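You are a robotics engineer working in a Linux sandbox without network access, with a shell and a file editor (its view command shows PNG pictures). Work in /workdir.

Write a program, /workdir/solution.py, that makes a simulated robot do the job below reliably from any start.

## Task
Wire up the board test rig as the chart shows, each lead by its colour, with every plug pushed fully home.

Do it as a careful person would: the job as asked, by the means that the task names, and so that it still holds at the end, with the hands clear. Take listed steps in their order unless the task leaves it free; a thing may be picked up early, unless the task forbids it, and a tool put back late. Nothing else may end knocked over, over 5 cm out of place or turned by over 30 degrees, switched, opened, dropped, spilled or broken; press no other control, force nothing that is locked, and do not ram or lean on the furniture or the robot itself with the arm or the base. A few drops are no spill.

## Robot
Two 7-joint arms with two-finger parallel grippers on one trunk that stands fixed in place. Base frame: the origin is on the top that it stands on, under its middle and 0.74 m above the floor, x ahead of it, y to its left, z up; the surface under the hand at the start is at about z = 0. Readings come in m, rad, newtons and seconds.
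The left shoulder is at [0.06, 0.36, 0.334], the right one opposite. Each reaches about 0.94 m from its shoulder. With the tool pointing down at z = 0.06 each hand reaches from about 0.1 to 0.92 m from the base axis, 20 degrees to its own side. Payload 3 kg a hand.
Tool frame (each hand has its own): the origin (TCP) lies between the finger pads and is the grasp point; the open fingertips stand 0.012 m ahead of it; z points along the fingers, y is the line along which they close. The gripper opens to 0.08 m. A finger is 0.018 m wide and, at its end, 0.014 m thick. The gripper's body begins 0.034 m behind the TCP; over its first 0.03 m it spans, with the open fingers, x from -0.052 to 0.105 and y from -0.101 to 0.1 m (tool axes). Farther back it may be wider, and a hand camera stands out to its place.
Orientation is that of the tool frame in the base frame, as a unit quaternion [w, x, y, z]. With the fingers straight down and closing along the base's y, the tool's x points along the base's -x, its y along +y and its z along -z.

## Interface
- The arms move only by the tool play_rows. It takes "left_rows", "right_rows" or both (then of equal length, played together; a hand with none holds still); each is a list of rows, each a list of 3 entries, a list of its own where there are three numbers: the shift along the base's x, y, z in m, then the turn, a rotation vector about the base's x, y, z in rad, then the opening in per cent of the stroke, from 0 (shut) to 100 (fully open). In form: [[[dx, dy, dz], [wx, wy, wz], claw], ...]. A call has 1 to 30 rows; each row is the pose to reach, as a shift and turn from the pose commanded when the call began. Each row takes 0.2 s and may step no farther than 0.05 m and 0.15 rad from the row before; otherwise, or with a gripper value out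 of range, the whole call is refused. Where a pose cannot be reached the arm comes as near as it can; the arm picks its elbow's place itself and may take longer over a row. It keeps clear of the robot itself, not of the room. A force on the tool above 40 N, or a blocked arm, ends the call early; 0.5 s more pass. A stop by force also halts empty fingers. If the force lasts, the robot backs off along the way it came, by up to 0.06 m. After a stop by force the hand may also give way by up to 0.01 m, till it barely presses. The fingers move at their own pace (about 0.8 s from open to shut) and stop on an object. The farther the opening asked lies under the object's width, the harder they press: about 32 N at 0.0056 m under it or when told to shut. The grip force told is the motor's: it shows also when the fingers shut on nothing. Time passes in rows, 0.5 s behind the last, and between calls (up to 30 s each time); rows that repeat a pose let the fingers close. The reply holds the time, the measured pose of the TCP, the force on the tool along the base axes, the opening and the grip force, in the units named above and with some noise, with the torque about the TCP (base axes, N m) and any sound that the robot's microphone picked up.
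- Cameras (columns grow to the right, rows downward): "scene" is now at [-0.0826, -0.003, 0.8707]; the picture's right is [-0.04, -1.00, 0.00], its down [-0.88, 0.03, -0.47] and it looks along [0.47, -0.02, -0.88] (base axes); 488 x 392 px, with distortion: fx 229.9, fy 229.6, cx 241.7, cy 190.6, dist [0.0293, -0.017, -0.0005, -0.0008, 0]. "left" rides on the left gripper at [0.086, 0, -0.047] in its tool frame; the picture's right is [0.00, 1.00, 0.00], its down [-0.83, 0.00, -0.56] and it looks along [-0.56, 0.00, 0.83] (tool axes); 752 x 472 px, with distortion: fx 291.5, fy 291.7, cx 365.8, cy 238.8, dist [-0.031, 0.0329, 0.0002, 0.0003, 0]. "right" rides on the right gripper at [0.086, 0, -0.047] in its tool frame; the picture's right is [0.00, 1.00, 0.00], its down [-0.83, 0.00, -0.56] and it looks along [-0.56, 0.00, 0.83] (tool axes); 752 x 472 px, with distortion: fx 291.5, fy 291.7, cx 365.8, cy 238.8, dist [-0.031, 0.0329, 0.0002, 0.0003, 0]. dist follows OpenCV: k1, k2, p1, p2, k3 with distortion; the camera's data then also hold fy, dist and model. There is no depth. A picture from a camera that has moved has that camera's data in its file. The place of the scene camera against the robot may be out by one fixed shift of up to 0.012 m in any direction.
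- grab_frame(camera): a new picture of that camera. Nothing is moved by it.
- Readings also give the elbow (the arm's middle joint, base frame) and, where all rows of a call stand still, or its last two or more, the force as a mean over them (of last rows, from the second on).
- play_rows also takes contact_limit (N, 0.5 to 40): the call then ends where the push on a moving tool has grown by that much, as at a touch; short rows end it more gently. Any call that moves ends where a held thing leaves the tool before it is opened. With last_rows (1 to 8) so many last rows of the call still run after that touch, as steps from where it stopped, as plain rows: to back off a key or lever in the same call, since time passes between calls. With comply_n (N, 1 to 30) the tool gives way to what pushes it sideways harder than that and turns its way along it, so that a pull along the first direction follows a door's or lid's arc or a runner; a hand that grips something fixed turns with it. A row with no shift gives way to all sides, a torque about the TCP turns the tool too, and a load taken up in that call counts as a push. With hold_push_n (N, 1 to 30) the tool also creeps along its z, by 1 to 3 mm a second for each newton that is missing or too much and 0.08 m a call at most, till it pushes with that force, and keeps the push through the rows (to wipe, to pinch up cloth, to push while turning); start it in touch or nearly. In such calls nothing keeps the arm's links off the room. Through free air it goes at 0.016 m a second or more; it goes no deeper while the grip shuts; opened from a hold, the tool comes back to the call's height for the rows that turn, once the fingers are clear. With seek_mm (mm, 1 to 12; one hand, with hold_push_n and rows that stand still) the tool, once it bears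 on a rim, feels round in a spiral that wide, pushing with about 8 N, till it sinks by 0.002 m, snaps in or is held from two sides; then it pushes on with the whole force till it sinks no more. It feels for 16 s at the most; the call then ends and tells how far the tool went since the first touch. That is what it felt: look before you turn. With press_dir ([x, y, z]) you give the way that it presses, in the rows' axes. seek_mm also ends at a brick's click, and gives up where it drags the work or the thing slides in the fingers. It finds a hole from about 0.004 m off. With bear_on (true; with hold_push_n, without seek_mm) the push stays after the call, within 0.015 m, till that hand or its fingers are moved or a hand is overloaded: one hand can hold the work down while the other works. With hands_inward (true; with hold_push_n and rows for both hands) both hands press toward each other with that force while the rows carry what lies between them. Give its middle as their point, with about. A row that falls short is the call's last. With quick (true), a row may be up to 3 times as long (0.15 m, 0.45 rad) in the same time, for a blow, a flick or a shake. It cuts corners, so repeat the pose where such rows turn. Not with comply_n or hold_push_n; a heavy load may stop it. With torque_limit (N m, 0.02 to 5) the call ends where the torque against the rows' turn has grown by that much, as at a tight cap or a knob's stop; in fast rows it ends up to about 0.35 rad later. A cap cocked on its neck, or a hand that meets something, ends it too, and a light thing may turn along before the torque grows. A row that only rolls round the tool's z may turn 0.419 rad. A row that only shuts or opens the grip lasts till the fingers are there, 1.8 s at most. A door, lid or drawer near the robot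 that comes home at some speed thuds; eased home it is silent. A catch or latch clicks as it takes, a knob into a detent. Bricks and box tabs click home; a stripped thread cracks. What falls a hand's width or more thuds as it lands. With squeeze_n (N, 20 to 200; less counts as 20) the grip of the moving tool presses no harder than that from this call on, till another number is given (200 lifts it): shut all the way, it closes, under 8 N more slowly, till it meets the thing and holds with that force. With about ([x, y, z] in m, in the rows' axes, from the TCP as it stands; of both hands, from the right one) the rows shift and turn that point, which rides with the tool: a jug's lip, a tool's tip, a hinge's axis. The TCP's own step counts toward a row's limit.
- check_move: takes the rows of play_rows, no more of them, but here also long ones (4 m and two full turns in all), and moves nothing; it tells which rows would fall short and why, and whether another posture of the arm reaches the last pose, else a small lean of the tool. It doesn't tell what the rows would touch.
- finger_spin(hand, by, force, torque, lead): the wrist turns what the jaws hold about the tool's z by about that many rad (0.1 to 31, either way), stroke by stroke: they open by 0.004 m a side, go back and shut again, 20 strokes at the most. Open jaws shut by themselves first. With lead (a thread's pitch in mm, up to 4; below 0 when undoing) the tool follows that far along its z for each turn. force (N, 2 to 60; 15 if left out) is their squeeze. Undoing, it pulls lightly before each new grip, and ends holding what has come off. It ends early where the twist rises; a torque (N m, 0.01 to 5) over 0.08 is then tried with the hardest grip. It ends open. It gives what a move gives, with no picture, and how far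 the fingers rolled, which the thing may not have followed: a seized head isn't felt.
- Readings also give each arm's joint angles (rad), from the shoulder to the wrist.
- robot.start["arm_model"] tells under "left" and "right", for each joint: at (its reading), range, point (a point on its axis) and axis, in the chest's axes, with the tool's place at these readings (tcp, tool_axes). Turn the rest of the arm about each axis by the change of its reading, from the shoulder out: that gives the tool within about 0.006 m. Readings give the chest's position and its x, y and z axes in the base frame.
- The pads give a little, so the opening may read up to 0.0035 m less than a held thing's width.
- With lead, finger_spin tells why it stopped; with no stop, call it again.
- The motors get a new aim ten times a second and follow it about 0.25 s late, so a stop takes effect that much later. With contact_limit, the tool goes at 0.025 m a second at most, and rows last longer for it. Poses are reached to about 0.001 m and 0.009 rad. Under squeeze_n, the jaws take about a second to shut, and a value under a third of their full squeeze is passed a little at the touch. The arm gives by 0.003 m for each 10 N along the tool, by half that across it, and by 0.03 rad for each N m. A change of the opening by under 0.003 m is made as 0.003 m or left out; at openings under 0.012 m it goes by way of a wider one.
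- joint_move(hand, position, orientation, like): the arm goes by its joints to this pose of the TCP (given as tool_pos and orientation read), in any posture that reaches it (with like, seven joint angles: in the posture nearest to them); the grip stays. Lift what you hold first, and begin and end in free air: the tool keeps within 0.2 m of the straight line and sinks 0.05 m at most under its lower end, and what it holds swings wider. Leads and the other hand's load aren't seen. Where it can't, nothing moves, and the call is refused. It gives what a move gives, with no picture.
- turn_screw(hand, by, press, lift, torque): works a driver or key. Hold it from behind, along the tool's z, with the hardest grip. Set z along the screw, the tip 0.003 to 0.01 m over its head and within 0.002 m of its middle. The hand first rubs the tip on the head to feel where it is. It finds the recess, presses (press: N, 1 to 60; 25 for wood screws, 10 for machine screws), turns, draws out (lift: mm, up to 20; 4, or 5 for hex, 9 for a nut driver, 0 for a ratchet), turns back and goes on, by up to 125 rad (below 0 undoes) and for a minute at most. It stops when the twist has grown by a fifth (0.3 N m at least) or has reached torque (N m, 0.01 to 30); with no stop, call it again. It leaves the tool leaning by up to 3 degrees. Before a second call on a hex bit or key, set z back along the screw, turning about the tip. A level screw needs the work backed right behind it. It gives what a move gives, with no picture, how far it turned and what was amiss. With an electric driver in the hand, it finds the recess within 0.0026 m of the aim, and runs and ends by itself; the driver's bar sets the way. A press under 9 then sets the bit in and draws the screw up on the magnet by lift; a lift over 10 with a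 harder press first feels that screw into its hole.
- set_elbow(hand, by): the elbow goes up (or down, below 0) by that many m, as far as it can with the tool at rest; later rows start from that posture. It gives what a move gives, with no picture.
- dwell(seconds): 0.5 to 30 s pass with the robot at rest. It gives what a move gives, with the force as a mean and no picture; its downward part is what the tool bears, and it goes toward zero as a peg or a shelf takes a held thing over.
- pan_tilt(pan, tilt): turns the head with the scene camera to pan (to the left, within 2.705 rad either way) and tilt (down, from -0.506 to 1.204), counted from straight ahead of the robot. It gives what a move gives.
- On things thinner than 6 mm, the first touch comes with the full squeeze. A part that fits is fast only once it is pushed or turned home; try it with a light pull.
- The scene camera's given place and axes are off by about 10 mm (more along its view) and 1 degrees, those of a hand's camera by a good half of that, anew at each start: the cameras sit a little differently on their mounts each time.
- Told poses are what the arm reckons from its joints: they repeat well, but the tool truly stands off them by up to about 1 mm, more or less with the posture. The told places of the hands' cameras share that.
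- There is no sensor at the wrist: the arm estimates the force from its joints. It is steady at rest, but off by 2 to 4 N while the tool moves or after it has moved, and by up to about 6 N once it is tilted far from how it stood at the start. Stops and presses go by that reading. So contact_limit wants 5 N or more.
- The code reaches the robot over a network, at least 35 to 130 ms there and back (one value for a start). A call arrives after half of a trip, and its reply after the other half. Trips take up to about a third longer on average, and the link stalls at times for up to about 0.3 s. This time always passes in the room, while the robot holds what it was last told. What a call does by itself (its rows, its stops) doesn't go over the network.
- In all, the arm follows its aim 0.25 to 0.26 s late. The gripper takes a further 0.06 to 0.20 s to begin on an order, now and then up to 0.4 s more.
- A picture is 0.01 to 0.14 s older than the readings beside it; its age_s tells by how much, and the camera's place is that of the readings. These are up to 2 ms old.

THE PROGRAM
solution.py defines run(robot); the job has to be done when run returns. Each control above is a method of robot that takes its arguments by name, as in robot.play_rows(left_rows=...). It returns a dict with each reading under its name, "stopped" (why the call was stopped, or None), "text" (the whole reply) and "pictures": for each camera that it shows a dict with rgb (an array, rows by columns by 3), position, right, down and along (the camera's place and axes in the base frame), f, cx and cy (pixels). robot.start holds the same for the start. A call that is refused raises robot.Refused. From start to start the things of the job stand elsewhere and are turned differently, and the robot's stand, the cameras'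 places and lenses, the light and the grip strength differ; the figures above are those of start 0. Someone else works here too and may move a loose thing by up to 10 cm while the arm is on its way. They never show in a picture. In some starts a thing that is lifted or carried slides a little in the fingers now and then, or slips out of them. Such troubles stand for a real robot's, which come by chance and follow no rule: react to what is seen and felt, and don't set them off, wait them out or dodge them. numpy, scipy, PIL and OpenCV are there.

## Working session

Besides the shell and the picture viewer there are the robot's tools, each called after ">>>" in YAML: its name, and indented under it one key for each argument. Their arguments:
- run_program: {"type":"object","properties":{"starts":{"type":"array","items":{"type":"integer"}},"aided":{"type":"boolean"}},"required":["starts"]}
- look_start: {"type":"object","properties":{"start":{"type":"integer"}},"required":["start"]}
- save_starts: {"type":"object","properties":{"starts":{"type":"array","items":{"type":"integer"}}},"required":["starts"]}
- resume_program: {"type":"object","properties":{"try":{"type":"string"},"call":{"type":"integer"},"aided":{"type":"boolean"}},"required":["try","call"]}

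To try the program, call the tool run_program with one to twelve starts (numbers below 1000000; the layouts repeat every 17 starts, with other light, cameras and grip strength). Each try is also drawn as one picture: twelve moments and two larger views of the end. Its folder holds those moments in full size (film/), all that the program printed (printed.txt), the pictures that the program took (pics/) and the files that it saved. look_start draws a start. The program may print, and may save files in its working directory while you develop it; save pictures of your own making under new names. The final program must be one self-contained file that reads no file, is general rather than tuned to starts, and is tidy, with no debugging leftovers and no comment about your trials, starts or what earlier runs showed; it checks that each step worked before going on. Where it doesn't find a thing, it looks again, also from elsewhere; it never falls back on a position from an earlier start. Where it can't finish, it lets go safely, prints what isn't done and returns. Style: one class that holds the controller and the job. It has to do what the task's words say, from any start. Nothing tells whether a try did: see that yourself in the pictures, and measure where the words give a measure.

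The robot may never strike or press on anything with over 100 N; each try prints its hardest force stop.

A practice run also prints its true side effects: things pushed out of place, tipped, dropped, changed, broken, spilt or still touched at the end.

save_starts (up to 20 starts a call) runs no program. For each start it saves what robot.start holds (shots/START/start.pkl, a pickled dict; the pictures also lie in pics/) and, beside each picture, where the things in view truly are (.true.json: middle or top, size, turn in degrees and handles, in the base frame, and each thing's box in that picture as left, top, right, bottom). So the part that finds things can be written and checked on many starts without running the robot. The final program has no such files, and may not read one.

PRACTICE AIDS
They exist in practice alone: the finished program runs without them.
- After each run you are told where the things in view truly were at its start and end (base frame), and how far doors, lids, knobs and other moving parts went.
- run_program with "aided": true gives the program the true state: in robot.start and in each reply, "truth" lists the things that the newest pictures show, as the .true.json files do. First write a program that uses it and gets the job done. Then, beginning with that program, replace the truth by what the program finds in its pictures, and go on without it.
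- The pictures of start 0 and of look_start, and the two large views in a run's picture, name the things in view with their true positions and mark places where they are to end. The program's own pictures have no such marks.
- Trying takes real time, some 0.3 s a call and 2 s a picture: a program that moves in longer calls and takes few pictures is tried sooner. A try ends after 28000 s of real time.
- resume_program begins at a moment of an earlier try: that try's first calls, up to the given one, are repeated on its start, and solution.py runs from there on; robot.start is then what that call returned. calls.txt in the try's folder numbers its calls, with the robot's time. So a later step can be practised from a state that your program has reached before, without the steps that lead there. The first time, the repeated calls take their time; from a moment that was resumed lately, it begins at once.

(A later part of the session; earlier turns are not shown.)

>>> run_program:
  starts: [38,65,26,27,28,30,32,54]
  aided: true

```text
start 38: the program ran to its end; ended at 1417 s after 736 calls; force stops 0; side effects: none; picture: runs/029_start38/film.png
truly, at the start (base frame, m): black rig lead middle [0.249, 0.271, 0.003]; black test plug middle [0.357, 0.323, 0.006], turned -74.0 degrees; red rig lead middle [0.161, 0.125, 0.003]; red test plug middle [0.281, 0.116, 0.006], turned -84.0 degrees; green rig lead middle [0.245, 0.064, 0.003]; yellow rig lead middle [0.255, -0.012, 0.002]; white rig lead middle [0.18, -0.08, 0.002]; white test plug middle [0.293, -0.049, 0.005], turned -85.0 degrees; white test plug middle [0.297, -0.091, 0.005], turned -85.0 degrees; blue rig lead middle [0.286, -0.261, 0.003]; blue test plug middle [0.374, -0.179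, 0.006], turned -57.0 degrees; blue test plug middle [0.396, -0.214, 0.006], turned -57.0 degrees
truly, at the end (base frame, m): black rig lead middle [0.308, 0.183, 0.028]; black test plug middle [0.408, 0.068, 0.04], turned -90.0 degrees; red rig lead middle [0.305, 0.295, 0.02]; green rig lead middle [0.307, -0.067, 0.021]; green test plug middle [0.408, -0.135, 0.04], turned -90.0 degrees; green test plug middle [0.408, -0.004, 0.04], turned -90.0 degrees; yellow rig lead middle [0.295, 0.146, 0.019]; yellow test plug middle [0.408, 0.104, 0.04], turned -90.0 degrees; white rig lead middle [0.299, -0.118, 0.021]; white test plug middle [0.405, -0.04, 0.04], turned -89.0 degrees; white test plug middle [0.405, -0.207, 0.04], turned -90.0 degrees; blue rig lead middle [0.307, -0.044, 0.027]; blue test plug middle [0.408, 0.032, 0.04], turned 90.0 degrees; blue test plug middle [0.408, -0.099, 0.04], turned 90.0 degrees
plugged 12 t 1417.0 calls 736

start 65: the program ran to its end; ended at 1521 s after 765 calls; force stops 2, the hardest at 40 N; side effects: none; picture: runs/029_start65/film.png
truly, at the start (base frame, m): black rig lead middle [0.176, 0.088, 0.003]; black test plug middle [0.262, 0.172, 0.006], turned -57.0 degrees; red rig lead middle [0.265, 0.017, 0.004]; red test plug middle [0.37, 0.074, 0.006], turned -75.0 degrees; red test plug middle [0.385, 0.035, 0.006], turned -70.0 degrees; green rig lead middle [0.199, 0.016, 0.005]; green test plug middle [0.311, -0.027, 0.006], turned -121.0 degrees; yellow rig lead middle [0.248, -0.074, 0.003]; yellow test plug middle [0.362, -0.112, 0.006], turned -118.0 degrees; yellow test plug middle [0.343, -0.149, 0.006], turned -119.0 degrees; white rig lead middle [0.216, -0.19, 0.002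]; white test plug middle [0.333, -0.203, 0.005], turned -106.0 degrees; white test plug middle [0.321, -0.243, 0.005], turned -106.0 degrees; blue rig lead middle [0.248, -0.311, 0.003]; blue test plug middle [0.368, -0.315, 0.006], turned -102.0 degrees; blue test plug middle [0.359, -0.356, 0.006], turned -102.0 degrees
truly, at the end (base frame, m): black rig lead middle [0.328, 0.03, 0.03]; black test plug middle [0.408, 0.139, 0.04], turned -90.0 degrees; red rig lead middle [0.31, 0.155, 0.021]; red test plug middle [0.407, 0.083, 0.04], turned -90.0 degrees; red test plug middle [0.407, 0.211, 0.04], turned -89.0 degrees; green rig lead middle [0.319, -0.194, 0.023]; yellow rig lead middle [0.331, -0.078, 0.026]; yellow test plug middle [0.407, 0.011, 0.04], turned -89.0 degrees; white rig lead middle [0.299, -0.273, 0.019]; white test plug middle [0.405, -0.19, 0.04], turned -90.0 degrees; white test plug middle [0.405, -0.357, 0.04], turned -90.0 degrees; blue rig lead middle [0.31, -0.176, 0.027]
plugged 12 t 1520.6 calls 765

start 26: the program ran to its end; ended at 1170 s after 612 calls; force stops 0; side effects: none; picture: runs/029_start26/film.png
truly, at the start (base frame, m): black rig lead middle [0.303, 0.312, 0.005]; black test plug middle [0.404, 0.378, 0.006], turned -72.0 degrees; black test plug middle [0.421, 0.334, 0.006], turned -65.0 degrees; red rig lead middle [0.326, 0.29, 0.003]; red test plug middle [0.444, 0.262, 0.006], turned -113.0 degrees; red test plug middle [0.426, 0.224, 0.006], turned -111.0 degrees; green rig lead middle [0.24, 0.143, 0.003]; green test plug middle [0.352, 0.186, 0.006], turned -79.0 degrees; green test plug middle [0.36, 0.144, 0.006], turned -79.0 degrees; yellow rig lead middle [0.243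, 0.013, 0.004]; yellow test plug middle [0.34, 0.086, 0.006], turned -62.0 degrees; yellow test plug middle [0.346, 0.063, 0.006], turned -55.0 degrees; white rig lead middle [0.261, -0.019, 0.003]; white test plug middle [0.38, -0.009, 0.005], turned -95.0 degrees; white test plug middle [0.371, -0.05, 0.005], turned -91.0 degrees; blue rig lead middle [0.309, -0.126, 0.003]
truly, at the end (base frame, m): black rig lead middle [0.39, 0.235, 0.03]; black test plug middle [0.458, 0.339, 0.04], turned -90.0 degrees; black test plug middle [0.458, 0.118, 0.04], turned -90.0 degrees; red rig lead middle [0.37, 0.318, 0.021]; red test plug middle [0.457, 0.283, 0.04], turned -90.0 degrees; red test plug middle [0.457, 0.411, 0.04], turned -89.0 degrees; green rig lead middle [0.356, -0.019, 0.021]; green test plug middle [0.458, -0.085, 0.04], turned -90.0 degrees; green test plug middle [0.458, 0.046, 0.04], turned -90.0 degrees; yellow rig lead middle [0.348, 0.177, 0.018]; yellow test plug middle [0.458, 0.154, 0.04], turned -90.0 degrees; yellow test plug middle [0.458, 0.211, 0.04], turned -90.0 degrees; white rig lead middle [0.348, -0.074, 0.019]; white test plug middle [0.454, 0.009, 0.04], turned -88.0 degrees; white test plug middle [0.455, -0.157, 0.04], turned -90.0 degrees; blue rig lead middle [0.358, 0.022, 0.027]
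plugged 12 t 1170.2 calls 612

start 27: the program ran to its end; ended at 1062 s after 599 calls; force stops 0; side effects: none; picture: runs/029_start27/film.png
truly, at the start (base frame, m): black rig lead middle [0.299, 0.286, 0.003]; black test plug middle [0.418, 0.297, 0.006], turned -95.0 degrees; black test plug middle [0.415, 0.255, 0.006], turned -95.0 degrees; red rig lead middle [0.185, 0.041, 0.003]; red test plug middle [0.304, 0.058, 0.006], turned -92.0 degrees; green rig lead middle [0.305, 0.112, 0.003]; green test plug middle [0.425, 0.107, 0.006], turned -102.0 degrees; green test plug middle [0.416, 0.066, 0.006], turned -102.0 degrees; yellow rig lead middle [0.248, -0.02, 0.002]; yellow test plug middle [0.369, -0.037, 0.006], turned -119.0 degrees; yellow test plug middle [0.349, -0.074, 0.006], turned -119.0 degrees; white rig lead middle [0.235, -0.141, 0.002]; white test plug middle [0.352, -0.135, 0.005], turned -97.0 degrees; white test plug middle [0.347, -0.177, 0.005], turned -97.0 degrees; blue rig lead middle [0.274, -0.33, 0.003]; blue test plug middle [0.389, -0.294, 0.006], turned -82.0 degrees
truly, at the end (base frame, m): black rig lead middle [0.373, 0.129, 0.023]; black test plug middle [0.457, 0.018, 0.04], turned -90.0 degrees; black test plug middle [0.457, 0.239, 0.04], turned -90.0 degrees; red rig lead middle [0.354, 0.246, 0.022]; red test plug middle [0.458, 0.183, 0.04], turned -90.0 degrees; red test plug middle [0.457, 0.311, 0.04], turned -90.0 degrees; green rig lead middle [0.347, -0.114, 0.018]; yellow rig lead middle [0.345, 0.079, 0.021]; yellow test plug middle [0.457, 0.111, 0.04], turned -90.0 degrees; white rig lead middle [0.348, -0.169, 0.018]; white test plug middle [0.455, -0.09, 0.04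], turned -90.0 degrees; white test plug middle [0.455, -0.256, 0.039], turned -94.0 degrees; blue rig lead middle [0.359, -0.081, 0.028]
plugged 12 t 1061.5 calls 599

start 28: the program ran to its end; ended at 1124 s after 599 calls; force stops 0; side effects: none; picture: runs/029_start28/film.png
truly, at the start (base frame, m): black rig lead middle [0.255, 0.273, 0.003]; black test plug middle [0.367, 0.316, 0.006], turned -79.0 degrees; black test plug middle [0.375, 0.274, 0.006], turned -79.0 degrees; red rig lead middle [0.267, 0.149, 0.003]; red test plug middle [0.377, 0.199, 0.006], turned -75.0 degrees; red test plug middle [0.387, 0.159, 0.006], turned -75.0 degrees; green rig lead middle [0.287, 0.015, 0.003]; green test plug middle [0.393, 0.071, 0.006], turned -72.0 degrees; green test plug middle [0.406, 0.031, 0.006], turned -72.0 degrees; yellow rig lead middle [0.312, -0.099, 0.005]; yellow test plug middle [0.411, -0.031, 0.006], turned -68.0 degrees; yellow test plug middle [0.428, -0.069, 0.006], turned -68.0 degrees; white rig lead middle [0.312, -0.145, 0.003]; white test plug middle [0.427, -0.176, 0.005], turned -113.0 degrees; white test plug middle [0.405, -0.212, 0.005], turned -111.0 degrees; blue rig lead middle [0.254, -0.263, 0.003]
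truly, at the end (base frame, m): black rig lead middle [0.381, 0.128, 0.034]; black test plug middle [0.456, 0.239, 0.04], turned -89.0 degrees; red rig lead middle [0.354, 0.246, 0.021]; red test plug middle [0.457, 0.183, 0.04], turned -90.0 degrees; red test plug middle [0.457, 0.311, 0.04], turned -90.0 degrees; green rig lead middle [0.356, -0.12, 0.022]; yellow rig lead middle [0.345, 0.098, 0.029]; yellow test plug middle [0.458, 0.054, 0.04], turned -90.0 degrees; yellow test plug middle [0.457, 0.111, 0.04], turned 84.0 degrees; white rig lead middle [0.35, -0.169, 0.025]; blue rig lead middle [0.353, -0.086, 0.024]
plugged 12 t 1124.3 calls 599

start 30: the program ran to its end; ended at 1186 s after 615 calls; force stops 0; side effects: none; picture: runs/029_start30/film.png
truly, at the start (base frame, m): black rig lead middle [0.257, 0.333, 0.003]; black test plug middle [0.375, 0.312, 0.006], turned -110.0 degrees; black test plug middle [0.361, 0.273, 0.006], turned -110.0 degrees; red rig lead middle [0.247, 0.13, 0.003]; red test plug middle [0.355, 0.183, 0.006], turned -74.0 degrees; red test plug middle [0.367, 0.143, 0.006], turned -74.0 degrees; green rig lead middle [0.304, 0.063, 0.003]; green test plug middle [0.423, 0.073, 0.006], turned -95.0 degrees; green test plug middle [0.419, 0.031, 0.006], turned -95.0 degrees; yellow rig lead middle [0.249, -0.004, 0.003]; yellow test plug middle [0.366, -0.035, 0.006], turned -115.0 degrees; yellow test plug middle [0.348, -0.073, 0.006], turned -115.0 degrees; white rig lead middle [0.326, -0.114, 0.002]; white test plug middle [0.441, -0.134, 0.005], turned -110.0 degrees; white test plug middle [0.427, -0.173, 0.005], turned -110.0 degrees; blue rig lead middle [0.254, -0.33, 0.003]
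truly, at the end (base frame, m): black rig lead middle [0.358, 0.132, 0.034]; black test plug middle [0.457, 0.239, 0.04], turned 90.0 degrees; red rig lead middle [0.355, 0.244, 0.021]; red test plug middle [0.458, 0.183, 0.04], turned -90.0 degrees; red test plug middle [0.458, 0.311, 0.04], turned -90.0 degrees; green rig lead middle [0.357, -0.116, 0.019]; green test plug middle [0.457, -0.185, 0.04], turned -90.0 degrees; yellow rig lead middle [0.343, 0.068, 0.021]; yellow test plug middle [0.458, 0.111, 0.04], turned -90.0 degrees; yellow test plug middle [0.457, 0.054, 0.04], turned -90.0 degrees; white rig lead middle [0.349, -0.164, 0.019]; white test plug middle [0.455, -0.091, 0.039], turned -89.0 degrees; white test plug middle [0.455, -0.257, 0.04], turned -92.0 degrees; blue rig lead middle [0.359, -0.091, 0.027]
plugged 12 t 1185.5 calls 615

start 32: the program ran to its end; ended at 1375 s after 726 calls; force stops 1, the hardest at 51 N; side effects: none; picture: runs/029_start32/film.png
truly, at the start (base frame, m): black rig lead middle [0.288, 0.26, 0.003]; black test plug middle [0.408, 0.268, 0.006], turned -96.0 degrees; black test plug middle [0.403, 0.226, 0.006], turned -96.0 degrees; red rig lead middle [0.188, 0.113, 0.003]; red test plug middle [0.309, 0.143, 0.006], turned -87.0 degrees; red test plug middle [0.304, 0.094, 0.006], turned -85.0 degrees; green rig lead middle [0.316, 0.106, 0.003]; green test plug middle [0.424, 0.159, 0.006], turned -74.0 degrees; green test plug middle [0.435, 0.118, 0.006], turned -75.0 degrees; yellow rig lead middle [0.255, -0.071, 0.003]; yellow test plug middle [0.364, -0.021, 0.006], turned -76.0 degrees; yellow test plug middle [0.375, -0.061, 0.006], turned -76.0 degrees; white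 rig lead middle [0.327, -0.109, 0.003]; white test plug middle [0.441, -0.142, 0.005], turned -116.0 degrees; white test plug middle [0.421, -0.179, 0.005], turned -116.0 degrees; blue rig lead middle [0.266, -0.331, 0.003]
truly, at the end (base frame, m): black rig lead middle [0.389, 0.128, 0.031]; black test plug middle [0.458, 0.239, 0.04], turned -89.0 degrees; black test plug middle [0.457, 0.018, 0.04], turned 83.0 degrees; red rig lead middle [0.345, 0.242, 0.021]; red test plug middle [0.458, 0.311, 0.04], turned -90.0 degrees; red test plug middle [0.458, 0.183, 0.04], turned -90.0 degrees; green rig lead middle [0.363, -0.111, 0.026]; green test plug middle [0.458, -0.054, 0.04], turned -90.0 degrees; green test plug middle [0.458, -0.185, 0.04], turned 71.0 degrees; yellow rig lead middle [0.376, 0.046, 0.025]; yellow test plug middle [0.457, 0.054, 0.04], turned -90.0 degrees; yellow test plug middle [0.458, 0.111, 0.04], turned -90.0 degrees; white rig lead middle [0.35, -0.167, 0.018]; white test plug middle [0.455, -0.09, 0.039], turned -89.0 degrees; white test plug middle [0.455, -0.257, 0.04], turned -90.0 degrees; blue rig lead middle [0.355, -0.083, 0.035]
plugged 12 t 1374.5 calls 726

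start 54: the program ran to its end; ended at 1287 s after 643 calls; force stops 0; side effects: none; picture: runs/029_start54/film.png
truly, at the start (base frame, m): black rig lead middle [0.291, 0.241, 0.003]; red rig lead middle [0.233, 0.141, 0.003]; green rig lead middle [0.263, 0.017, 0.003]; green test plug middle [0.382, 0.047, 0.007], turned -62.0 degrees; yellow rig lead middle [0.321, -0.014, 0.003]; yellow test plug middle [0.438, -0.043, 0.006], turned -113.0 degrees; yellow test plug middle [0.42, -0.081, 0.006], turned -111.0 degrees; white rig lead middle [0.232, -0.077, 0.002]; white test plug middle [0.344, -0.108, 0.005], turned -111.0 degrees; white test plug middle [0.328, -0.146, 0.005], turned -118.0 degrees; blue rig lead middle [0.328, -0.327, 0.003]; blue test plug middle [0.434, -0.27, 0.006], turned -72.0 degrees; blue test plug middle [0.447, -0.31, 0.006], turned -72.0 degrees
truly, at the end (base frame, m): black rig lead middle [0.384, 0.128, 0.028]; black test plug middle [0.458, 0.239, 0.04], turned -90.0 degrees; red rig lead middle [0.353, 0.245, 0.021]; red test plug middle [0.457, 0.183, 0.04], turned -90.0 degrees; red test plug middle [0.457, 0.311, 0.04], turned -90.0 degrees; green rig lead middle [0.356, -0.119, 0.02]; yellow rig lead middle [0.348, 0.079, 0.018]; yellow test plug middle [0.458, 0.054, 0.04], turned -90.0 degrees; yellow test plug middle [0.457, 0.111, 0.04], turned -89.0 degrees; white rig lead middle [0.348, -0.171, 0.019]; white test plug middle [0.454, -0.09, 0.04], turned -89.0 degrees; blue rig lead middle [0.36, -0.075, 0.026]
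plugged 12 t 1287.1 calls 643
```

```bash
cd /workdir; cp -r src dev/src_v7; Q=1 python3 dev/ev.py 029_start38 029_start65 029_start26 029_start27 029_start28 029_start30 029_start32 029_start54; ls -l --time-style=full-iso runs/029*/notes.txt | cut -c30-
```

```text
== 029_start38
#64 FETCH l black 356,322 y16 c1.9 >493 @-14 s0.0  
#81 FETCH l black 371,290 y-16 c1.5 >450 @-24 s0.3 b1 l1  
#175 FETCH l yellow 371,-49 y3 c2.0 >142 @-24 s-0.0  L330,192
#232 FETCH r blue 396,-215 y33 c1.9 >-248 @-54 s0.3  
#256 FETCH l blue 340,-175 y28 c2.0 >-205 @-14 s0.0  
#285 FETCH r blue 338,-247 y-10 c2.0 >-248 @-14 s-0.0  
#304 FETCH l blue 333,-189 y29 c1.9 >-191 @-14 s0.0  
#333 FETCH r blue 332,-231 y-9 c2.0 >-248 @-14 s-0.3  
#356 FETCH l blue 336,-190 y32 c1.9 >-198 @-14 s0.0  
== 029_start65
#64 FETCH r blue 358,-356 y-11 c2.0 >-493 @-14 s0.0  
#80 FETCH r blue 368,-318 y23 c1.9 >-450 @-24 s-0.0  
#190 FETCH r red 367,74 y15 c1.9 >186 @-24 s0.0  L340,136
#248 FETCH l green 329,22 y-4 c2.0 >-182 @-14 s0.0  L279,-132
   #273 #273 REFUSED joint_move it found no way there; not
   #275 #275 REFUSED joint_move it found no way there; not
#396 r green 323,-114 y-94 c1.9 >COM s0.8 l80 h112 
   #406 STOP stopped in row 1 (right hand): the force on the tool passed its limit at 40 N (the readings are
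   #406 !! carry_out ('stopped in row 1 (right hand): the force on the tool passed its limit at 40 N (the 
#412 r green 333,-116 y-74 c1.9 >COM s0.6 l3 h73 
   #430 #430 REFUSED joint_move it found no way there; not
#485 r blue 342,-439 y-65 c1.9 >RAIL s0.8  
   #487 #487 REFUSED joint_move it found no way there; not
   #490 #490 REFUSED joint_move it found no way there; not
   #490 !! approach ("the way is out of the arm's reach")
#529 FETCH r red 330,189 y-5 c1.9 >246 @-14 s-0.0  
#544 FETCH r red 336,134 y24 c1.9 >175 @-14 s-0.0  
#568 r black 286,147 y65 c1.7 >BAT- s0.0 b8 l147  
   #573 !! carry_out ('something lies under the hand')
#686 FETCH r red 376,42 y46 c1.9 >-14 @-112 s-0.4  
   #691 STOP stopped in row 13 (right hand): the force on the tool passed its limit at 40 N (the readings ar
== 029_start26
#63 FETCH l black 402,377 y18 c1.9 >506 @-14 s0.0  
#79 FETCH l black 443,341 y15 c1.7 >449 @-24 s-0.3  
#109 FETCH r blue 413,-181 y-17 c1.9 >-263 @-24 s0.0  
#126 FETCH r blue 427,-143 y6 c1.9 >-213 @-24 s-0.0  
#340 FETCH r yellow 338,85 y28 c1.9 >173 @-54 s-0.0  L380,123
== 029_start27
#130 FETCH r green 423,108 y-13 c1.9 >-152 @-24 s-0.0  L390,-202
   #148 #148 REFUSED joint_move it found no way there; not
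   #150 #150 REFUSED joint_move it found no way there; not
   #152 #152 REFUSED joint_move it found no way there; not
   #154 #154 REFUSED joint_move it found no way there; not
   #156 #156 REFUSED joint_move it found no way there; not
   #159 #159 REFUSED joint_move it found no way there; not
   #162 #162 REFUSED joint_move it found no way there; not
   #165 #165 REFUSED joint_move it found no way there; not
   #168 #168 REFUSED joint_move it found no way there; not
   #171 #171 REFUSED joint_move it found no way there; not
   #174 #174 REFUSED joint_move it found no way there; not
   #177 #177 REFUSED joint_move it found no way there; not
   #180 #180 REFUSED joint_move it found no way there; not
   #183 #183 REFUSED joint_move it found no way there; not
   #186 #186 REFUSED joint_move it found no way there; not
   #189 #189 REFUSED joint_move it found no way there; not
   #192 #192 REFUSED joint_move it found no way there; not
   #195 #195 REFUSED joint_move it found no way there; not
   #197 #197 REFUSED joint_move it found no way there; not
== 029_start28
#116 FETCH l black 363,315 y11 c1.9 >418 @-14 s0.0  
#133 FETCH l black 375,281 y-24 c1.8 >368 @-14 s0.3 b1 l11  
#219 FETCH l yellow 396,-28 y44 c1.9 >110 @-24 s-0.3  L348,160
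   #238 #238 REFUSED joint_move it found no way there; not
   #240 #240 REFUSED joint_move it found no way there; not
   #242 #242 REFUSED joint_move it found no way there; not
   #244 #244 REFUSED joint_move it found no way there; not
   #246 #246 REFUSED joint_move it found no way there; not
   #249 #249 REFUSED joint_move it found no way there; not
   #252 #252 REFUSED joint_move it found no way there; not
   #255 #255 REFUSED joint_move it found no way there; not
   #258 #258 REFUSED joint_move it found no way there; not
   #261 #261 REFUSED joint_move it found no way there; not
   #264 #264 REFUSED joint_move it found no way there; not
   #267 #267 REFUSED joint_move it found no way there; not
   #270 #270 REFUSED joint_move it found no way there; not
   #273 #273 REFUSED joint_move it found no way there; not
   #276 #276 REFUSED joint_move it found no way there; not
   #279 #279 REFUSED joint_move it found no way there; not
   #282 #282 REFUSED joint_move it found no way there; not
   #285 #285 REFUSED joint_move it found no way there; not
   #287 #287 REFUSED joint_move it found no way there; not
== 029_start30
#127 FETCH l black 373,315 y-7 c1.7 >417 @-14 s-0.0 l2  
#143 FETCH l black 360,277 y-26 c1.8 >367 @-34 s0.0 l10  
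   #148 !! carry_out ('the cable is not between the fingers')
#162 FETCH l black 378,416 y2 c1.7 >417 @-34 s-0.0  
   #167 !! carry_out ('the cable is not between the fingers')
#182 FETCH l black 378,416 y3 c1.7 >417 @-34 s0.0  
   #188 !! carry_out ('the cable is not between the fingers')
#279 FETCH r yellow 363,-34 y-24 c1.9 >167 @-24 s0.0  L340,117
== 029_start32
#125 FETCH l black 406,272 y-6 c1.9 >417 @-24 s-0.3  
#141 FETCH l black 404,231 y-29 c1.8 >367 @-14 s0.3 b4 l12 h1 
#169 FETCH r red 307,143 y2 c2.0 >246 @-24 s0.0 l82  L380,196
   #187 #187 REFUSED joint_move it found no way there; not
   #189 #189 REFUSED joint_move it found no way there; not
#225 FETCH r yellow 363,-22 y26 c1.9 >27 @-24 s0.0  L380,-23
   #237 #237 REFUSED joint_move it found no way there; not
#419 l yellow 382,26 y3 c1.9 >BAT+ s0.0 l11  
   #424 !! carry_out ('something lies under the hand')
#427 l yellow 381,26 y3 c1.9 >BAT+ s0.0 l9  
   #433 !! carry_out ('something lies under the hand')
#464 FETCH l yellow 399,48 y-83 c1.9 >48 @-120 s0.8  
   PRINT The yellow lead has to wait: a plug lies where no hand can take 
   #489 STOP stopped (left hand): the force on the tool passed its limit at 51 N (the readings are from afte
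== 029_start54
#57 FETCH l black 390,303 y21 c1.9 >417 @-14 s-0.0  
#73 FETCH l black 408,271 y-17 c1.9 >367 @-24 s0.0 l15  
#174 FETCH r yellow 417,-81 y-22 c2.0 >177 @-24 s0.0  L330,127
#228 FETCH r blue 447,-311 y19 c1.9 >-363 @-24 s-0.0  
#247 FETCH r blue 432,-271 y16 c1.9 >-313 @-24 s-0.3  
#402 r yellow 322,93 y-21 c1.9 >BAT+ s0.0  
   #414 STOP stopped in row 12 (right hand): the held thing left the tool; the commanded pose is now the mea
   #414 !! carry_out ('the plug is not between the fingers')
17 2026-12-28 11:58:48.328370562 +0000 runs/029_start26/notes.txt
73 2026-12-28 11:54:22.811654206 +0000 runs/029_start27/notes.txt
10 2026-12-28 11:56:42.253597177 +0000 runs/029_start28/notes.txt
69 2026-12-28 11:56:26.063093718 +0000 runs/029_start30/notes.txt
26 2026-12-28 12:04:32.923446979 +0000 runs/029_start32/notes.txt
22 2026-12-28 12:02:18.267127345 +0000 runs/029_start38/notes.txt
71 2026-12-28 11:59:50.155100029 +0000 runs/029_start54/notes.txt
12 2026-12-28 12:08:36.052030456 +0000 runs/029_start65/notes.txt
```

View /workdir/runs/029_start65/film.png

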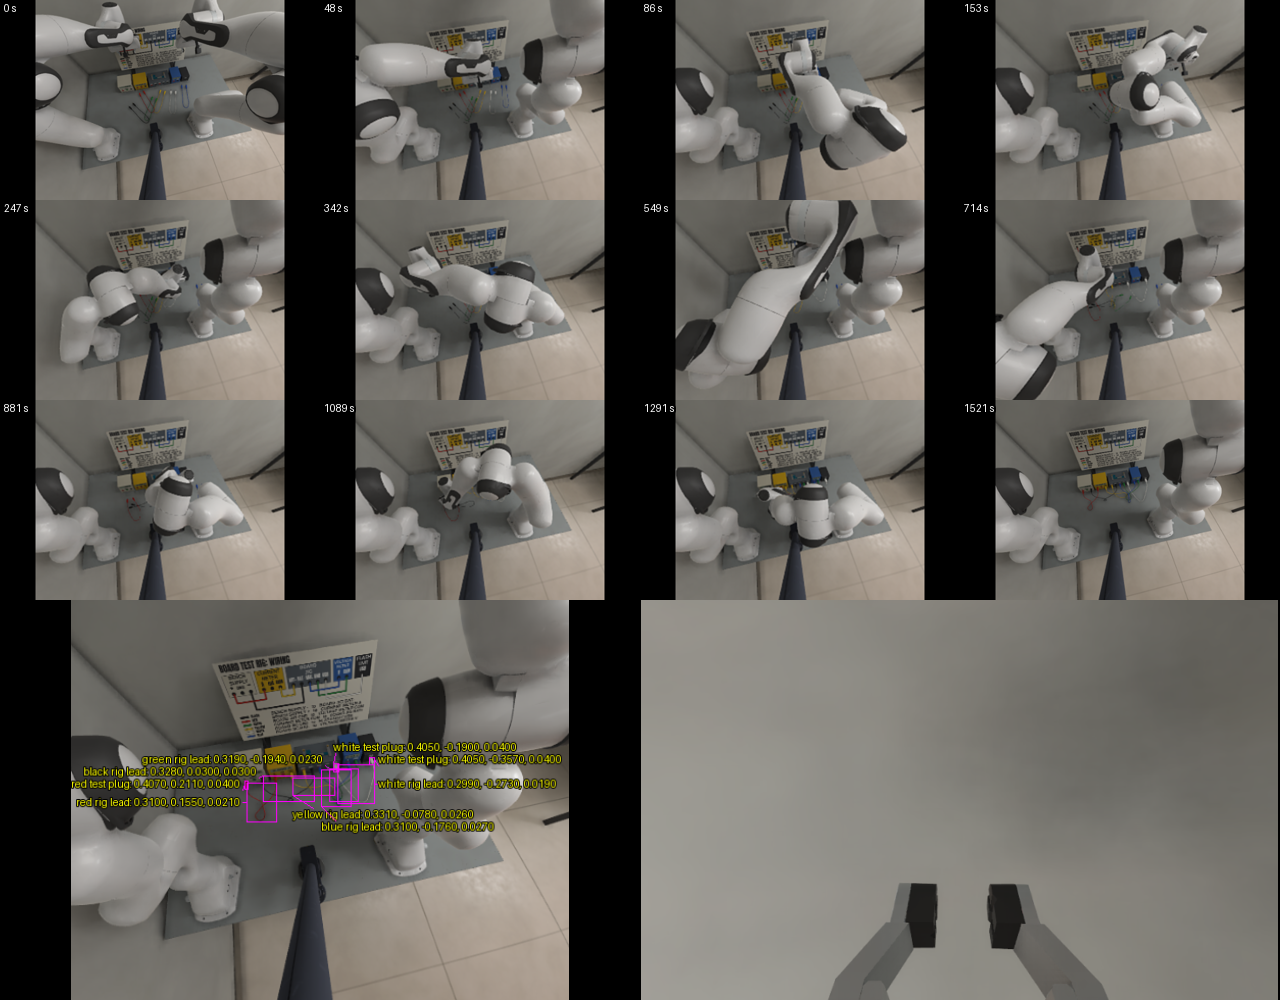

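```bash
cd /workdir; show(){ awk -v lo=$2 -v hi=$3 '{ if (match($0,/^   #[0-9]+/)) n=substr($0,5,RLENGTH-4)+0; if (n>=lo && n<=hi) print }' runs/$1/notes.txt | sed 's/  */ /g' | cut -c1-${4:-230}; }; declare -f show > dev/show.sh; show 029_start32 416 500
```

```text
 #416 joint l t841 -> [ 345.1 -190.6 240.1] F [-1.5 -0.4 0.7] g20.7 q [ 1.9 0.9 -1.3 1.7 1. 1.6 0.5] 
 #417 PIC
= look_down <yellow [382.2 25.3 5.8] yaw -2 c1.95> <yellow [378.7 -10.4 6.1] yaw 49 c1.95> <blue [ 384.2 -320.7 5.7] yaw 15 c1.94> <blue [ 372.9 -280.3 5.7] yaw 16 c1.91>
= next_action (yellow, None, False)
> locate (yellow)
 #418 joint l t845 -> [445.4 6.7 150. ] F [-0.8 -0.6 1. ] g20.7 q [ 1.8 0.9 -1.3 2. 1. 1.4 0. ] 
 #419 PIC
= look_down <yellow [381.6 25.9 6.9] yaw 3 c1.95> <yellow [378.4 -9.5 6.2] yaw 49 c1.92>
= locate <yellow [381.6 25.9 6.9] yaw 3 c1.95> <yellow [378.4 -9.5 6.2] yaw 49 c1.92>
> carry_out (PLUG l <yellow [381.6 25.9 6.9] yaw 3 c1.95> >jig BAT+ <at [-21. 0.] yaw 0.0 tilt 0.25 b0 l11 h0> land None cost -2.8)
> approach (<yellow [381.6 25.9 6.9] yaw 3 c1.95>, <at [-21. 0.] yaw 0.0 tilt 0.25 b0 l11 h0>)
 #420 joint l t850 -> [375.3 25.6 134.5] F [-0.3 -0.6 0.6] g20.7 q [ 2.4 0.7 -1.3 2.5 1. 0.5 0.2] 
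 #421 play_ l t852 [ -0.7 -0.1 -73.4] -> [374.3 25.1 61.2] F [-0.2 0.7 -0.1] g20.7 q 
 #422 PIC
= fit [395.6 26.6 6.9] e[-0.7 -0.1 3.1] -> [396.8 26.1 5.7] e[0.6 3.8 2.8] 56/63
 #423 play_ l t853 [ 1.5 -0.1 -26.8] -> [375.7 25.2 34.7] F [-1.4 0. 0.8] g20.7 q 
= approach [375.8 25. 15.1] e[-180. 14.3 -177.2]
 truth [(array([383., 26., 8.]), 4.0, 83), (array([379., -8., 6.]), 49.0, 90)]
 #424 play_ l t855 [ 0.1 -0.2 -16.6] -> [375.9 25.2 23. ] F [-0.8 0.1 2.1] g20.7 q STOP stopped in row 9 (left hand): the force on the tool changed by as much as was asked; the commanded pose now lies on the row's line 
!! carry_out RuntimeError('something lies under the hand')
PRINT Trouble: something lies under the hand
> let_go ()
 #425 play_ l t865 [ 0. 0. 227.] -> [375.6 25.1 249.6] F [ 0.1 -1.9 0. ] g20.7 q [ 2.7 0.8 -1.8 2.5 0.8 0.8 0.4] 
> locate (yellow)
 #426 joint l t867 -> [445.3 7.3 150.1] F [-1.1 1. 0.1] g20.7 q [ 1.8 0.8 -1.2 2. 0.9 1.4 0.1] 
 #427 PIC
= look_down <yellow [381.4 25.7 6.8] yaw 3 c1.94> <yellow [378.2 -9.6 6.2] yaw 49 c1.93>
= locate <yellow [381.4 25.7 6.8] yaw 3 c1.94> <yellow [378.2 -9.6 6.2] yaw 49 c1.93>
> carry_out (PLUG l <yellow [381.4 25.7 6.8] yaw 3 c1.94> >jig BAT+ <at [-21. 0.] yaw 0.0 tilt 0.25 b0 l9 h0> land None cost -2.8)
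> approach (<yellow [381.4 25.7 6.8] yaw 3 c1.94>, <at [-21. 0.] yaw 0.0 tilt 0.25 b0 l9 h0>)
 #428 joint l t871 -> [388.7 21.8 138.4] F [ 0.3 -0.2 0.5] g20.7 q [ 2.3 0.7 -1.4 2.5 1. 0.7 0.2] 
 #429 joint l t872 -> [374.3 25. 134.9] F [0.5 0.1 1.1] g20.7 q [ 2.4 0.7 -1.3 2.5 1. 0.5 0.3] 
 #430 play_ l t874 [ 0.1 0.3 -73.8] -> [374.3 25.5 61. ] F [ 0.7 -0.1 -0.6] g20.7 q 
 #431 PIC
= fit [395.4 26.4 6.8] e[-0.6 -0. 3. ] -> [396.6 26.4 5.6] e[1. 3.6 2.9] 57/63
 #432 play_ l t875 [ 1.4 -0.1 -26.6] -> [376.2 25.3 34.6] F [-0.4 0.7 -1.2] g20.7 q 
= approach [375.7 25.4 15.1] e[-180. 14.3 -177.1]
 truth [(array([383., 26., 8.]), 4.0, 83), (array([379., -8., 6.]), 49.0, 90)]
 #433 play_ l t877 [ -0.5 0.1 -16.5] -> [376. 25.4 23.2] F [-1. -0.9 2.3] g20.7 q STOP stopped in row 9 (left hand): the force on the tool changed by as much as was asked; the commanded pose now lies on the row's line 
!! carry_out RuntimeError('something lies under the hand')
PRINT Trouble: something lies under the hand
> let_go ()
 #434 play_ l t887 [ 0. 0. 226.8] -> [375.6 25.7 249.5] F [-0.3 -0.2 0.6] g20.7 q [ 2.7 0.8 -1.8 2.5 0.8 0.8 0.4] 
> locate (yellow)
 #435 joint l t889 -> [444.3 7.9 150.3] F [-0.7 0.5 1.1] g20.7 q [ 1.8 0.8 -1.2 2. 0.9 1.3 0.1] 
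 #436 PIC
= look_down <yellow [381.5 25.8 6.8] yaw 3 c1.95> <yellow [378.4 -9.7 6.1] yaw 49 c1.94>
= locate <yellow [381.5 25.8 6.8] yaw 3 c1.95> <yellow [378.4 -9.7 6.1] yaw 49 c1.94>
> carry_out (PLUG l <yellow [378.4 -9.7 6.1] yaw 49 c1.94> >current meter COM <at [-21. 0.] yaw -0.4 tilt 0.28 b0 l0 h0> land None cost -1.9)
> approach (<yellow [378.4 -9.7 6.1] yaw 49 c1.94>, <at [-21. 0.] yaw -0.4 tilt 0.28 b0 l0 h0>)
 #437 joint l t892 -> [421. 0.4 144.9] F [-1.1 0.8 0.6] g20.7 q [ 1.7 0.4 -1. 2.2 0.6 0.9 0.5] 
 #438 joint l t894 -> [385.6 -11.4 137.2] F [0.3 0.9 1.2] g20.7 q [ 1.6 0.2 -0.7 2.4 -0. 0.5 1.3] 
 #439 joint l t895 -> [373.8 -15.3 134.6] F [-0.2 0. 0.1] g20.7 q [ 1.6 0.2 -0.7 2.5 -0.3 0.5 1.7] 
 #440 play_ l t897 [ 0. 0.3 -73.4] -> [374.2 -14.6 61.4] F [-0.7 -0.7 0.6] g29.6 q 
 #441 PIC
= fit [387.5 1. 6.2] e[-0.6 -0.3 49.5] -> [388.5 1.1 5.8] e[-8. -3. 49.7] 60/63
 #442 play_ l t898 [ 0.8 -0.3 -26.9] -> [374.6 -15.2 34.9] F [-1.7 0.4 0.9] g29.6 q 
= approach [375. -14.9 15.2] e[-180. 15.8 -153.2]
 truth [(array([383., 26., 8.]), 4.0, 83), (array([379., -8., 6.]), 49.0, 90)]
 #443 play_ l t901 [ 0.4 0.3 -16.7] -> [375.2 -14.6 18.2] F [-0.9 -1.3 0.8] g29.6 q 
 #444 play_ l t903 [0. 0. 0.] -> [375.2 -14.6 18.2] F [-0.9 -1.4 1. ] g10.9 q 
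> flatten (0.006)
 #445 play_ l t905 [ 0. 0. -6.2] -> [375.3 -14.9 18.2] F [-3.2 3.6 17.7] g10.9 q 
 #446 play_ l t906 [0. 0. 0.] -> [375.4 -15. 18.1] F [-3.1 3.5 17.7] g10.9 q 
 #447 play_ l t907 [0. 0. 6.1] -> [375.4 -15.1 18.2] F [-0.9 -1.1 1.4] g10.9 q 
 #448 play_ l t910 [ 0. 0. 76.8] -> [374.9 -14.7 95.1] F [ 0.8 -0.1 1.5] g10.9 q [ 1.6 0.3 -0.6 2.5 -0.2 0.4 1.6] 
> aim (<yellow [378.4 -9.7 6.1] yaw 49 c1.94>, current meter COM, [-17. 0. 17.4] e[-179.8 -15.6 180. ])
 #449 play_ l t913 [15.3 53.7 1. ] -> [389.8 38.7 95.8] F [ 0.4 -1.7 1.1] g10.9 q [ 1.5 0.3 -0.7 2.6 -0.3 0.2 1.4] 
 #450 play_ l t916 [15.8 54.1 1.4] -> [405.9 92.5 97.3] F [1.1 0. 0.6] g10.5 q [ 1.3 0.2 -0.6 2.7 -0.4 0.1 1.1] 
 #451 play_ l t917 [ 17.7 0.2 -17.1] -> [423.7 93.2 79.9] F [0.8 0. 0.7] g10.5 q 
 #452 PIC
= socket_offset [0. 0.2 0.1]
= aim [470.7 110.7 40.1] e[ 0. 0. -0.2]
 truth [(array([401., 47., 7.]), -70.0, 88), (array([432., 93., 68.]), 0.0, 90)]
> enter (_, [470.7 110.7 40.1] e[ 0. 0. -0.2], [-17. 0. 17.4] e[-179.8 -15.6 180. ])
 #453 play_ l t918 [ 3. 17.7 -3.6] -> [427. 110.8 76.2] F [-0.1 -0.7 -0.6] g10.5 q 
 #454 play_ l t920 [ 1.7 0.1 -23.9] -> [428.3 111. 52.1] F [-0.3 -0.8 1.1] g10.5 q 
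 #455 play_ l t921 [ 2.4 -0.1 0.2] -> [431. 110.6 52.2] F [-0.3 0.9 0.9] g10.5 q 
 #456 play_ l t924 [13. -0.1 0. ] -> [442.1 111.1 52.3] F [-6.3 1.5 2.7] g10.5 q 
= enter [-320. 910. 860.]
> level (_, [470.7 110.7 40.1] e[ 0. 0. -0.2], [-17. 0. 17.4] e[-179.8 -15.6 180. ], [-320. 910. 860.])
> push_home (_, [470.7 110.7 40.1] e[ 0. 0. -0.2], [-17. 0. 17.4] e[-179.8 -15.6 180. ], [-320. 910. 860.])
 #457 play_ l t927 [8.7 0.1 0.5] -> [445.7 110.9 52.7] F [-21.4 2.6 3.4] g10.5 q 
 #458 play_ l t928 [4.5 0.5 0.8] -> [449.7 111.2 52.5] F [-21.9 -1. 2.3] g10.5 q snap 
 #459 play_ l t930 [0. 0. 0.] -> [449.7 111.2 52.5] F [ 0.4 -0.9 0.6] g20.7 q 
 #460 play_ l t931 [-12. 0.1 30. ] -> [444.7 111.3 83.8] F [ 0.2 -0.2 0.9] g20.7 q 
 #461 play_ l t939 [ 0. 0. 166.2] -> [445.5 112.1 250.1] F [ 0.3 -0.1 0.7] g20.7 q [ 1.1 -0.3 -0.6 2.6 -0.5 0.6 1. ] 
> locate (yellow)
 #462 joint l t940 -> [445.2 42.3 169.5] F [-1.7 0.6 0.1] g20.7 q [ 1.2 0.2 -0.5 2.2 0.3 0.9 0.4] 
 #463 joint l t942 -> [444.9 25.6 149.7] F [-0.6 -0.5 1.4] g20.7 q [ 1.2 0.3 -0.5 2.1 0.4 1. 0.3] 
 #464 PIC
= look_down <yellow [398.8 47.5 7.5] yaw -83 c1.94>
= locate <yellow [398.8 47.5 7.5] yaw -83 c1.94>
= laying_pose (0.184, [270.4 47.6 12.3] e[180. 0. 180.])
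= laying_pose (0.134, [270.4 47.6 13.8] e[180. 11.5 180. ])
> carry_out (FETCH l <yellow [398.8 47.5 7.5] yaw -83 c1.94> >48 <at [-119.6 -25.3] yaw 0.8 tilt 0.00 b0 l0 h0> land None cost -0.0)
> approach (<yellow [398.8 47.5 7.5] yaw -83 c1.94>, <at [-119.6 -25.3] yaw 0.8 tilt 0.00 b0 l0 h0>)
 #465 joint l t945 -> [411. 75. 143.9] F [-1.2 0.1 -0.5] g20.7 q [ 1.8 0.4 -1.2 2.4 0.6 0.9 -0. ] 
 #466 joint l t947 -> [377.7 124.6 138.2] F [-0.6 -0.4 1.2] g20.7 q [ 2.3 0.6 -1.6 2.6 1. 0.8 -0.5] 
 #467 joint l t948 -> [361. 149.1 135.1] F [0.7 0.5 1.3] g20.7 q [ 2.4 0.7 -1.6 2.7 1.1 0.8 -0.8] 
 #468 play_ l t949 [ -0.5 -0. -76.8] -> [359.5 148.9 57.8] F [0.1 0.4 1.8] g20.7 q 
 #469 play_ l t950 [ 1. 0.2 -25.3] -> [361. 149. 32.7] F [-0.3 -1.5 0.4] g20.7 q 
= approach [360.5 149.1 12.3] e[-180. 0. 145.7]
 truth [(array([399., 46., 7.]), -81.0, 85), (array([458., 111., 40.]), 0.0, 89)]
 #470 play_ l t954 [ -0.5 0.1 -20.4] -> [361.1 148.9 13. ] F [ 0.3 0.7 -0.6] g20.7 q 
 #471 play_ l t956 [0. 0. 0.] -> [361.1 148.8 12.9] F [0.6 0.5 0.1] g2.7 q 
 #472 play_ l t959 [-28. 35.2 3. ] -> [332.8 184.7 15.4] F [1.8 0.2 1.6] g2.7 q 
 #473 play_ l t962 [ 0. 0. 79.6] -> [332.3 184.8 95.1] F [0.6 0.6 1.4] g2.7 q [ 2.4 0.6 -1.5 2.8 1.3 0.7 -0.9] 
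> lay_down (FETCH l <yellow [398.8 47.5 7.5] yaw -83 c1.94> >48 <at [-119.6 -25.3] yaw 0.8 tilt 0.00 b0 l0 h0> land None cost -0.0)
= laying_pose (0.184, [270.4 47.6 12.3] e[180. 0. 180.])
 #474 play_ l t966 [ -8.8 -54.9 -0. ] -> [323.5 130. 94.7] F [0. 0.4 1. ] g2.7 q [ 2.4 0.7 -1.4 2.8 1.3 0.7 -0.5] 
 #475 play_ l t968 [ -8.7 -55. 0.3] -> [314.3 74.3 95.1] F [ 0.2 0.6 -0.3] g2.7 q [ 2.5 0.8 -1.4 2.7 1.3 0.8 -0.1] 
 #476 play_ l t970 [ -3.9 -26.7 -0.1] -> [311.2 47.5 95.6] F [-0.2 0.7 0.8] g2.7 q [ 2.5 0.8 -1.4 2.6 1.3 0.8 0.1] 
 #477 play_ l t971 [ -0.8 0.1 -43.3] -> [310.6 48.4 52. ] F [-0.6 0.3 0.4] g2.7 q 
 #478 play_ l t974 [-40.2 -0.8 -39.7] -> [272.9 47.1 15.9] F [-1.5 1.4 2.6] g2.7 q STOP stopped in row 12 (left hand): the force on the tool changed by as much as was asked; the commanded pose now lies on the row's lin 
 #479 play_ l t976 [0. 0. 0.] -> [272.9 47.1 16. ] F [-0.8 1.2 0.9] g14.4 q 
 #480 play_ l t980 [ 0. 0. 79.] -> [273.1 47.2 93.8] F [-0.8 0.2 0.4] g14.4 q [ 2.6 0.7 -1.4 2.7 1.2 0.7 0.2] 
 #481 play_ l t981 [0. 0. 0.] -> [273.3 47.2 94.2] F [-0. 0.6 0.8] g0.0 q 
 #482 play_ l t983 [0. 0. 0.] -> [273.3 47.2 94.1] F [0.2 0.7 0.8] g14.8 q 
 #483 play_ l t989 [ 0. 0. 155.9] -> [274.2 48.1 247.8] F [ 6.4 2.2 -5.5] g15.2 q [ 2.9 1.1 -1.9 2.6 1. 1.3 0.2] 
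> locate (yellow)
 #484 joint l t992 -> [445.5 47.6 149.6] F [-1.8 1.1 0.1] g14.8 q [ 1.8 0.9 -1.3 2.1 1. 1.4 -0. ] 
 #485 PIC
= look_down <yellow [395.5 47.2 6.5] yaw -177 c1.39>
= locate <yellow [395.5 47.2 6.5] yaw -177 c1.39>
PRINT The yellow lead has to wait: a plug lies where no hand can take it
 #486 joint l t994 -> [345.6 189.8 240.4] F [-0.1 0.6 1.4] g14.8 q [ 2.3 0.9 -2. 2.6 0.8 1.6 -0.3] 
 #487 PIC
= look_down <black [381.5 365.7 5.1] yaw 8 c1.99> <black [378.3 414.7 5.3] yaw 21 c1.98> <yellow [360.2 161. 6.1] yaw -172 c1.51>
 #488 joint l t998 -> [346.8 2.3 236.7] F [ 6.4 8.6 -11.8] g13.7 q [ 2.3 0.8 -1.7 2.2 0.9 1.5 0.2] 
 #489 joint l t999 -> [358.6 -53.9 233.4] F [0.4 0.8 0. ] g11.7 q [ 2.2 0.8 -1.5 2.1 0.9 1.5 0.3] STOP stopped (left hand): the force on the tool passed its limit at 51 N (the readings are from after the stop); the commanded pose 
PRINT Trouble: stopped (left hand): the force on the tool passed its limit at 51 N (the readings are from after the stop); the commanded pose is now the measured one
> let_go ()
 #490 play_ l t1000 [ 0. 0. 16.6] -> [359.1 -52.8 249.7] F [0.5 1.4 0.5] g14.8 q [ 2.2 0.8 -1.5 2. 0.9 1.5 0.3] 
= next_action (black, None, False)
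> locate (black)
 #491 joint l t1002 -> [394.7 132.1 207.7] F [ 1.1 -0.5 1. ] g14.8 q [ 2.1 0.9 -1.7 2.4 0.9 1.5 -0.2] 
 #492 joint l t1003 -> [430.9 316.2 166.5] F [-0.6 -0.5 -0.3] g14.8 q [ 1.7 0.9 -1.6 2.5 0.9 1.3 -0.6] 
 #493 joint l t1004 -> [445.2 389.5 149.9] F [0.3 0.8 0.4] g14.8 q [ 1.5 0.9 -1.5 2.5 0.8 1.3 -0.7] 
 #494 PIC
= look_down <black [377.8 415.4 5. ] yaw 22 c1.89> <black [380.8 365.7 4.8] yaw 9 c1.84>
= locate <black [377.8 415.4 5. ] yaw 22 c1.89> <black [380.8 365.7 4.8] yaw 9 c1.84>
> carry_out (PLUG l <black [377.8 415.4 5. ] yaw 22 c1.89> >supply - <at [-21. 0.] yaw 0.0 tilt 0.48 b0 l0 h0> land None cost 1.9)
> approach (<black [377.8 415.4 5. ] yaw 22 c1.89>, <at [-21. 0.] yaw 0.0 tilt 0.48 b0 l0 h0>)
 #495 joint l t1007 -> [413.4 399.6 143.2] F [ 0.1 -0.6 1.6] g14.8 q [ 1.8 1. -1.6 2.8 1.2 1. -0.8] 
 #496 joint l t1009 -> [381.9 409.2 137.2] F [-0.1 -0.2 0.7] g14.8 q [ 2. 0.7 -1.6 3. 1.7 0.5 -0.8] 
 #497 joint l t1010 -> [371.4 412.2 134.7] F [ 1.1 -0.5 0.9] g14.8 q [ 2. 0.6 -1.6 3. 2.1 0.2 -1.2] 
 #498 play_ l t1012 [ -0.1 0.5 -72.7] -> [371.4 413.2 62.2] F [0.1 0.6 0.3] g20.7 q 
 #499 PIC
= fit [390.7 420.7 5. ] e[ 3.3 -0.1 22.5] -> [392.3 421.1 5.6] e[-0.8 -2. 21.5] 56/63
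 #500 play_ l t1013 [ 1.4 0.2 -26.9] -> [372.4 413.1 35. ] F [0.8 0.4 1. ] g20.7 q 
= approach [372.8 413.4 16. ] e[-180. 27.2 -158.5]
 truth [(array([379., 416., 6.]), 22.0, 90), (array([383., 366., 6.]), 8.0, 90)]
```

```bash
cd /workdir; cat dev/over.py | head -30; ls runs/029_start32/pics | grep png | sed -n 55,75p | tr '\n' ' '
```

```text
import sys; sys.path.insert(0,'/workdir/dev')
from viz import *
D=load(sys.argv[1]); lo,hi=int(sys.argv[2]),int(sys.argv[3]); step=int(sys.argv[4]) if len(sys.argv)>4 else 1
L=[l for l in D['log'] if l['f']=='look_down' and lo<=l['n']<=hi and D['pics'][l['n']]['pic']['position'][2]>0.28][::step][:12]
ims=[]
for l in L:
    n=l['n']; v=getview(D,n); rig=D['rigs'][D['pics'][n]['cam']]
    y=within(rig,v.pose[0])[1]
    grid=plane_grid(place(rig,[0.015,y+0.27,0.01]),np.array([0,-0.00125,0]),np.array([-0.00125,0,0]),432,240)
    im=sample(v.rgb,project(v,grid),cv2.INTER_CUBIC); im=np.clip(im*(130/np.median(im)),0,255).astype(np.uint8)
    cv2.putText(im,str(n),(5,230),0,.7,(255,0,255),2); ims.append(im)
sheet(ims,3)
414_right.png 435_left.png 440_left.png 452_left.png 464_left.png 467_left.png 469_left.png 472_left.png 477_left.png 481_left.png 487_left.png 492_left.png 503_left.png 516_left.png 538_left.png 540_left.png 547_left.png 552_left.png 565_left.png 578_left.png 583_left.png 
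```

```bash
cd /workdir; python3 - <<'E'
import cv2,numpy as np
ims=[cv2.imread(f'runs/029_start32/pics/{n}_left.png') for n in (469,472,477,481)]
ims=[cv2.resize(i,None,fx=1,fy=1) for i in ims]
cv2.imwrite('/tmp/m.png',np.vstack([np.hstack(ims[:2]),np.hstack(ims[2:])]))
E
grep -n "" runs/029_start32/calls.txt | sed -n '478,492p'
```

```text
478:478 981.2 s play_rows
479:479 982.6 s play_rows
480:480 989.4 s play_rows
481:481 991.8 s joint_move
482:482 991.9 s grab_frame
483:483 994.5 s joint_move
484:484 994.6 s grab_frame
485:485 997.7 s joint_move
486:486 998.9 s joint_move
487:487 1000.1 s play_rows
488:488 1001.7 s joint_move
489:489 1003.3 s joint_move
490:490 1004.4 s joint_move
491:491 1004.5 s grab_frame
492:492 1007.4 s joint_move
```

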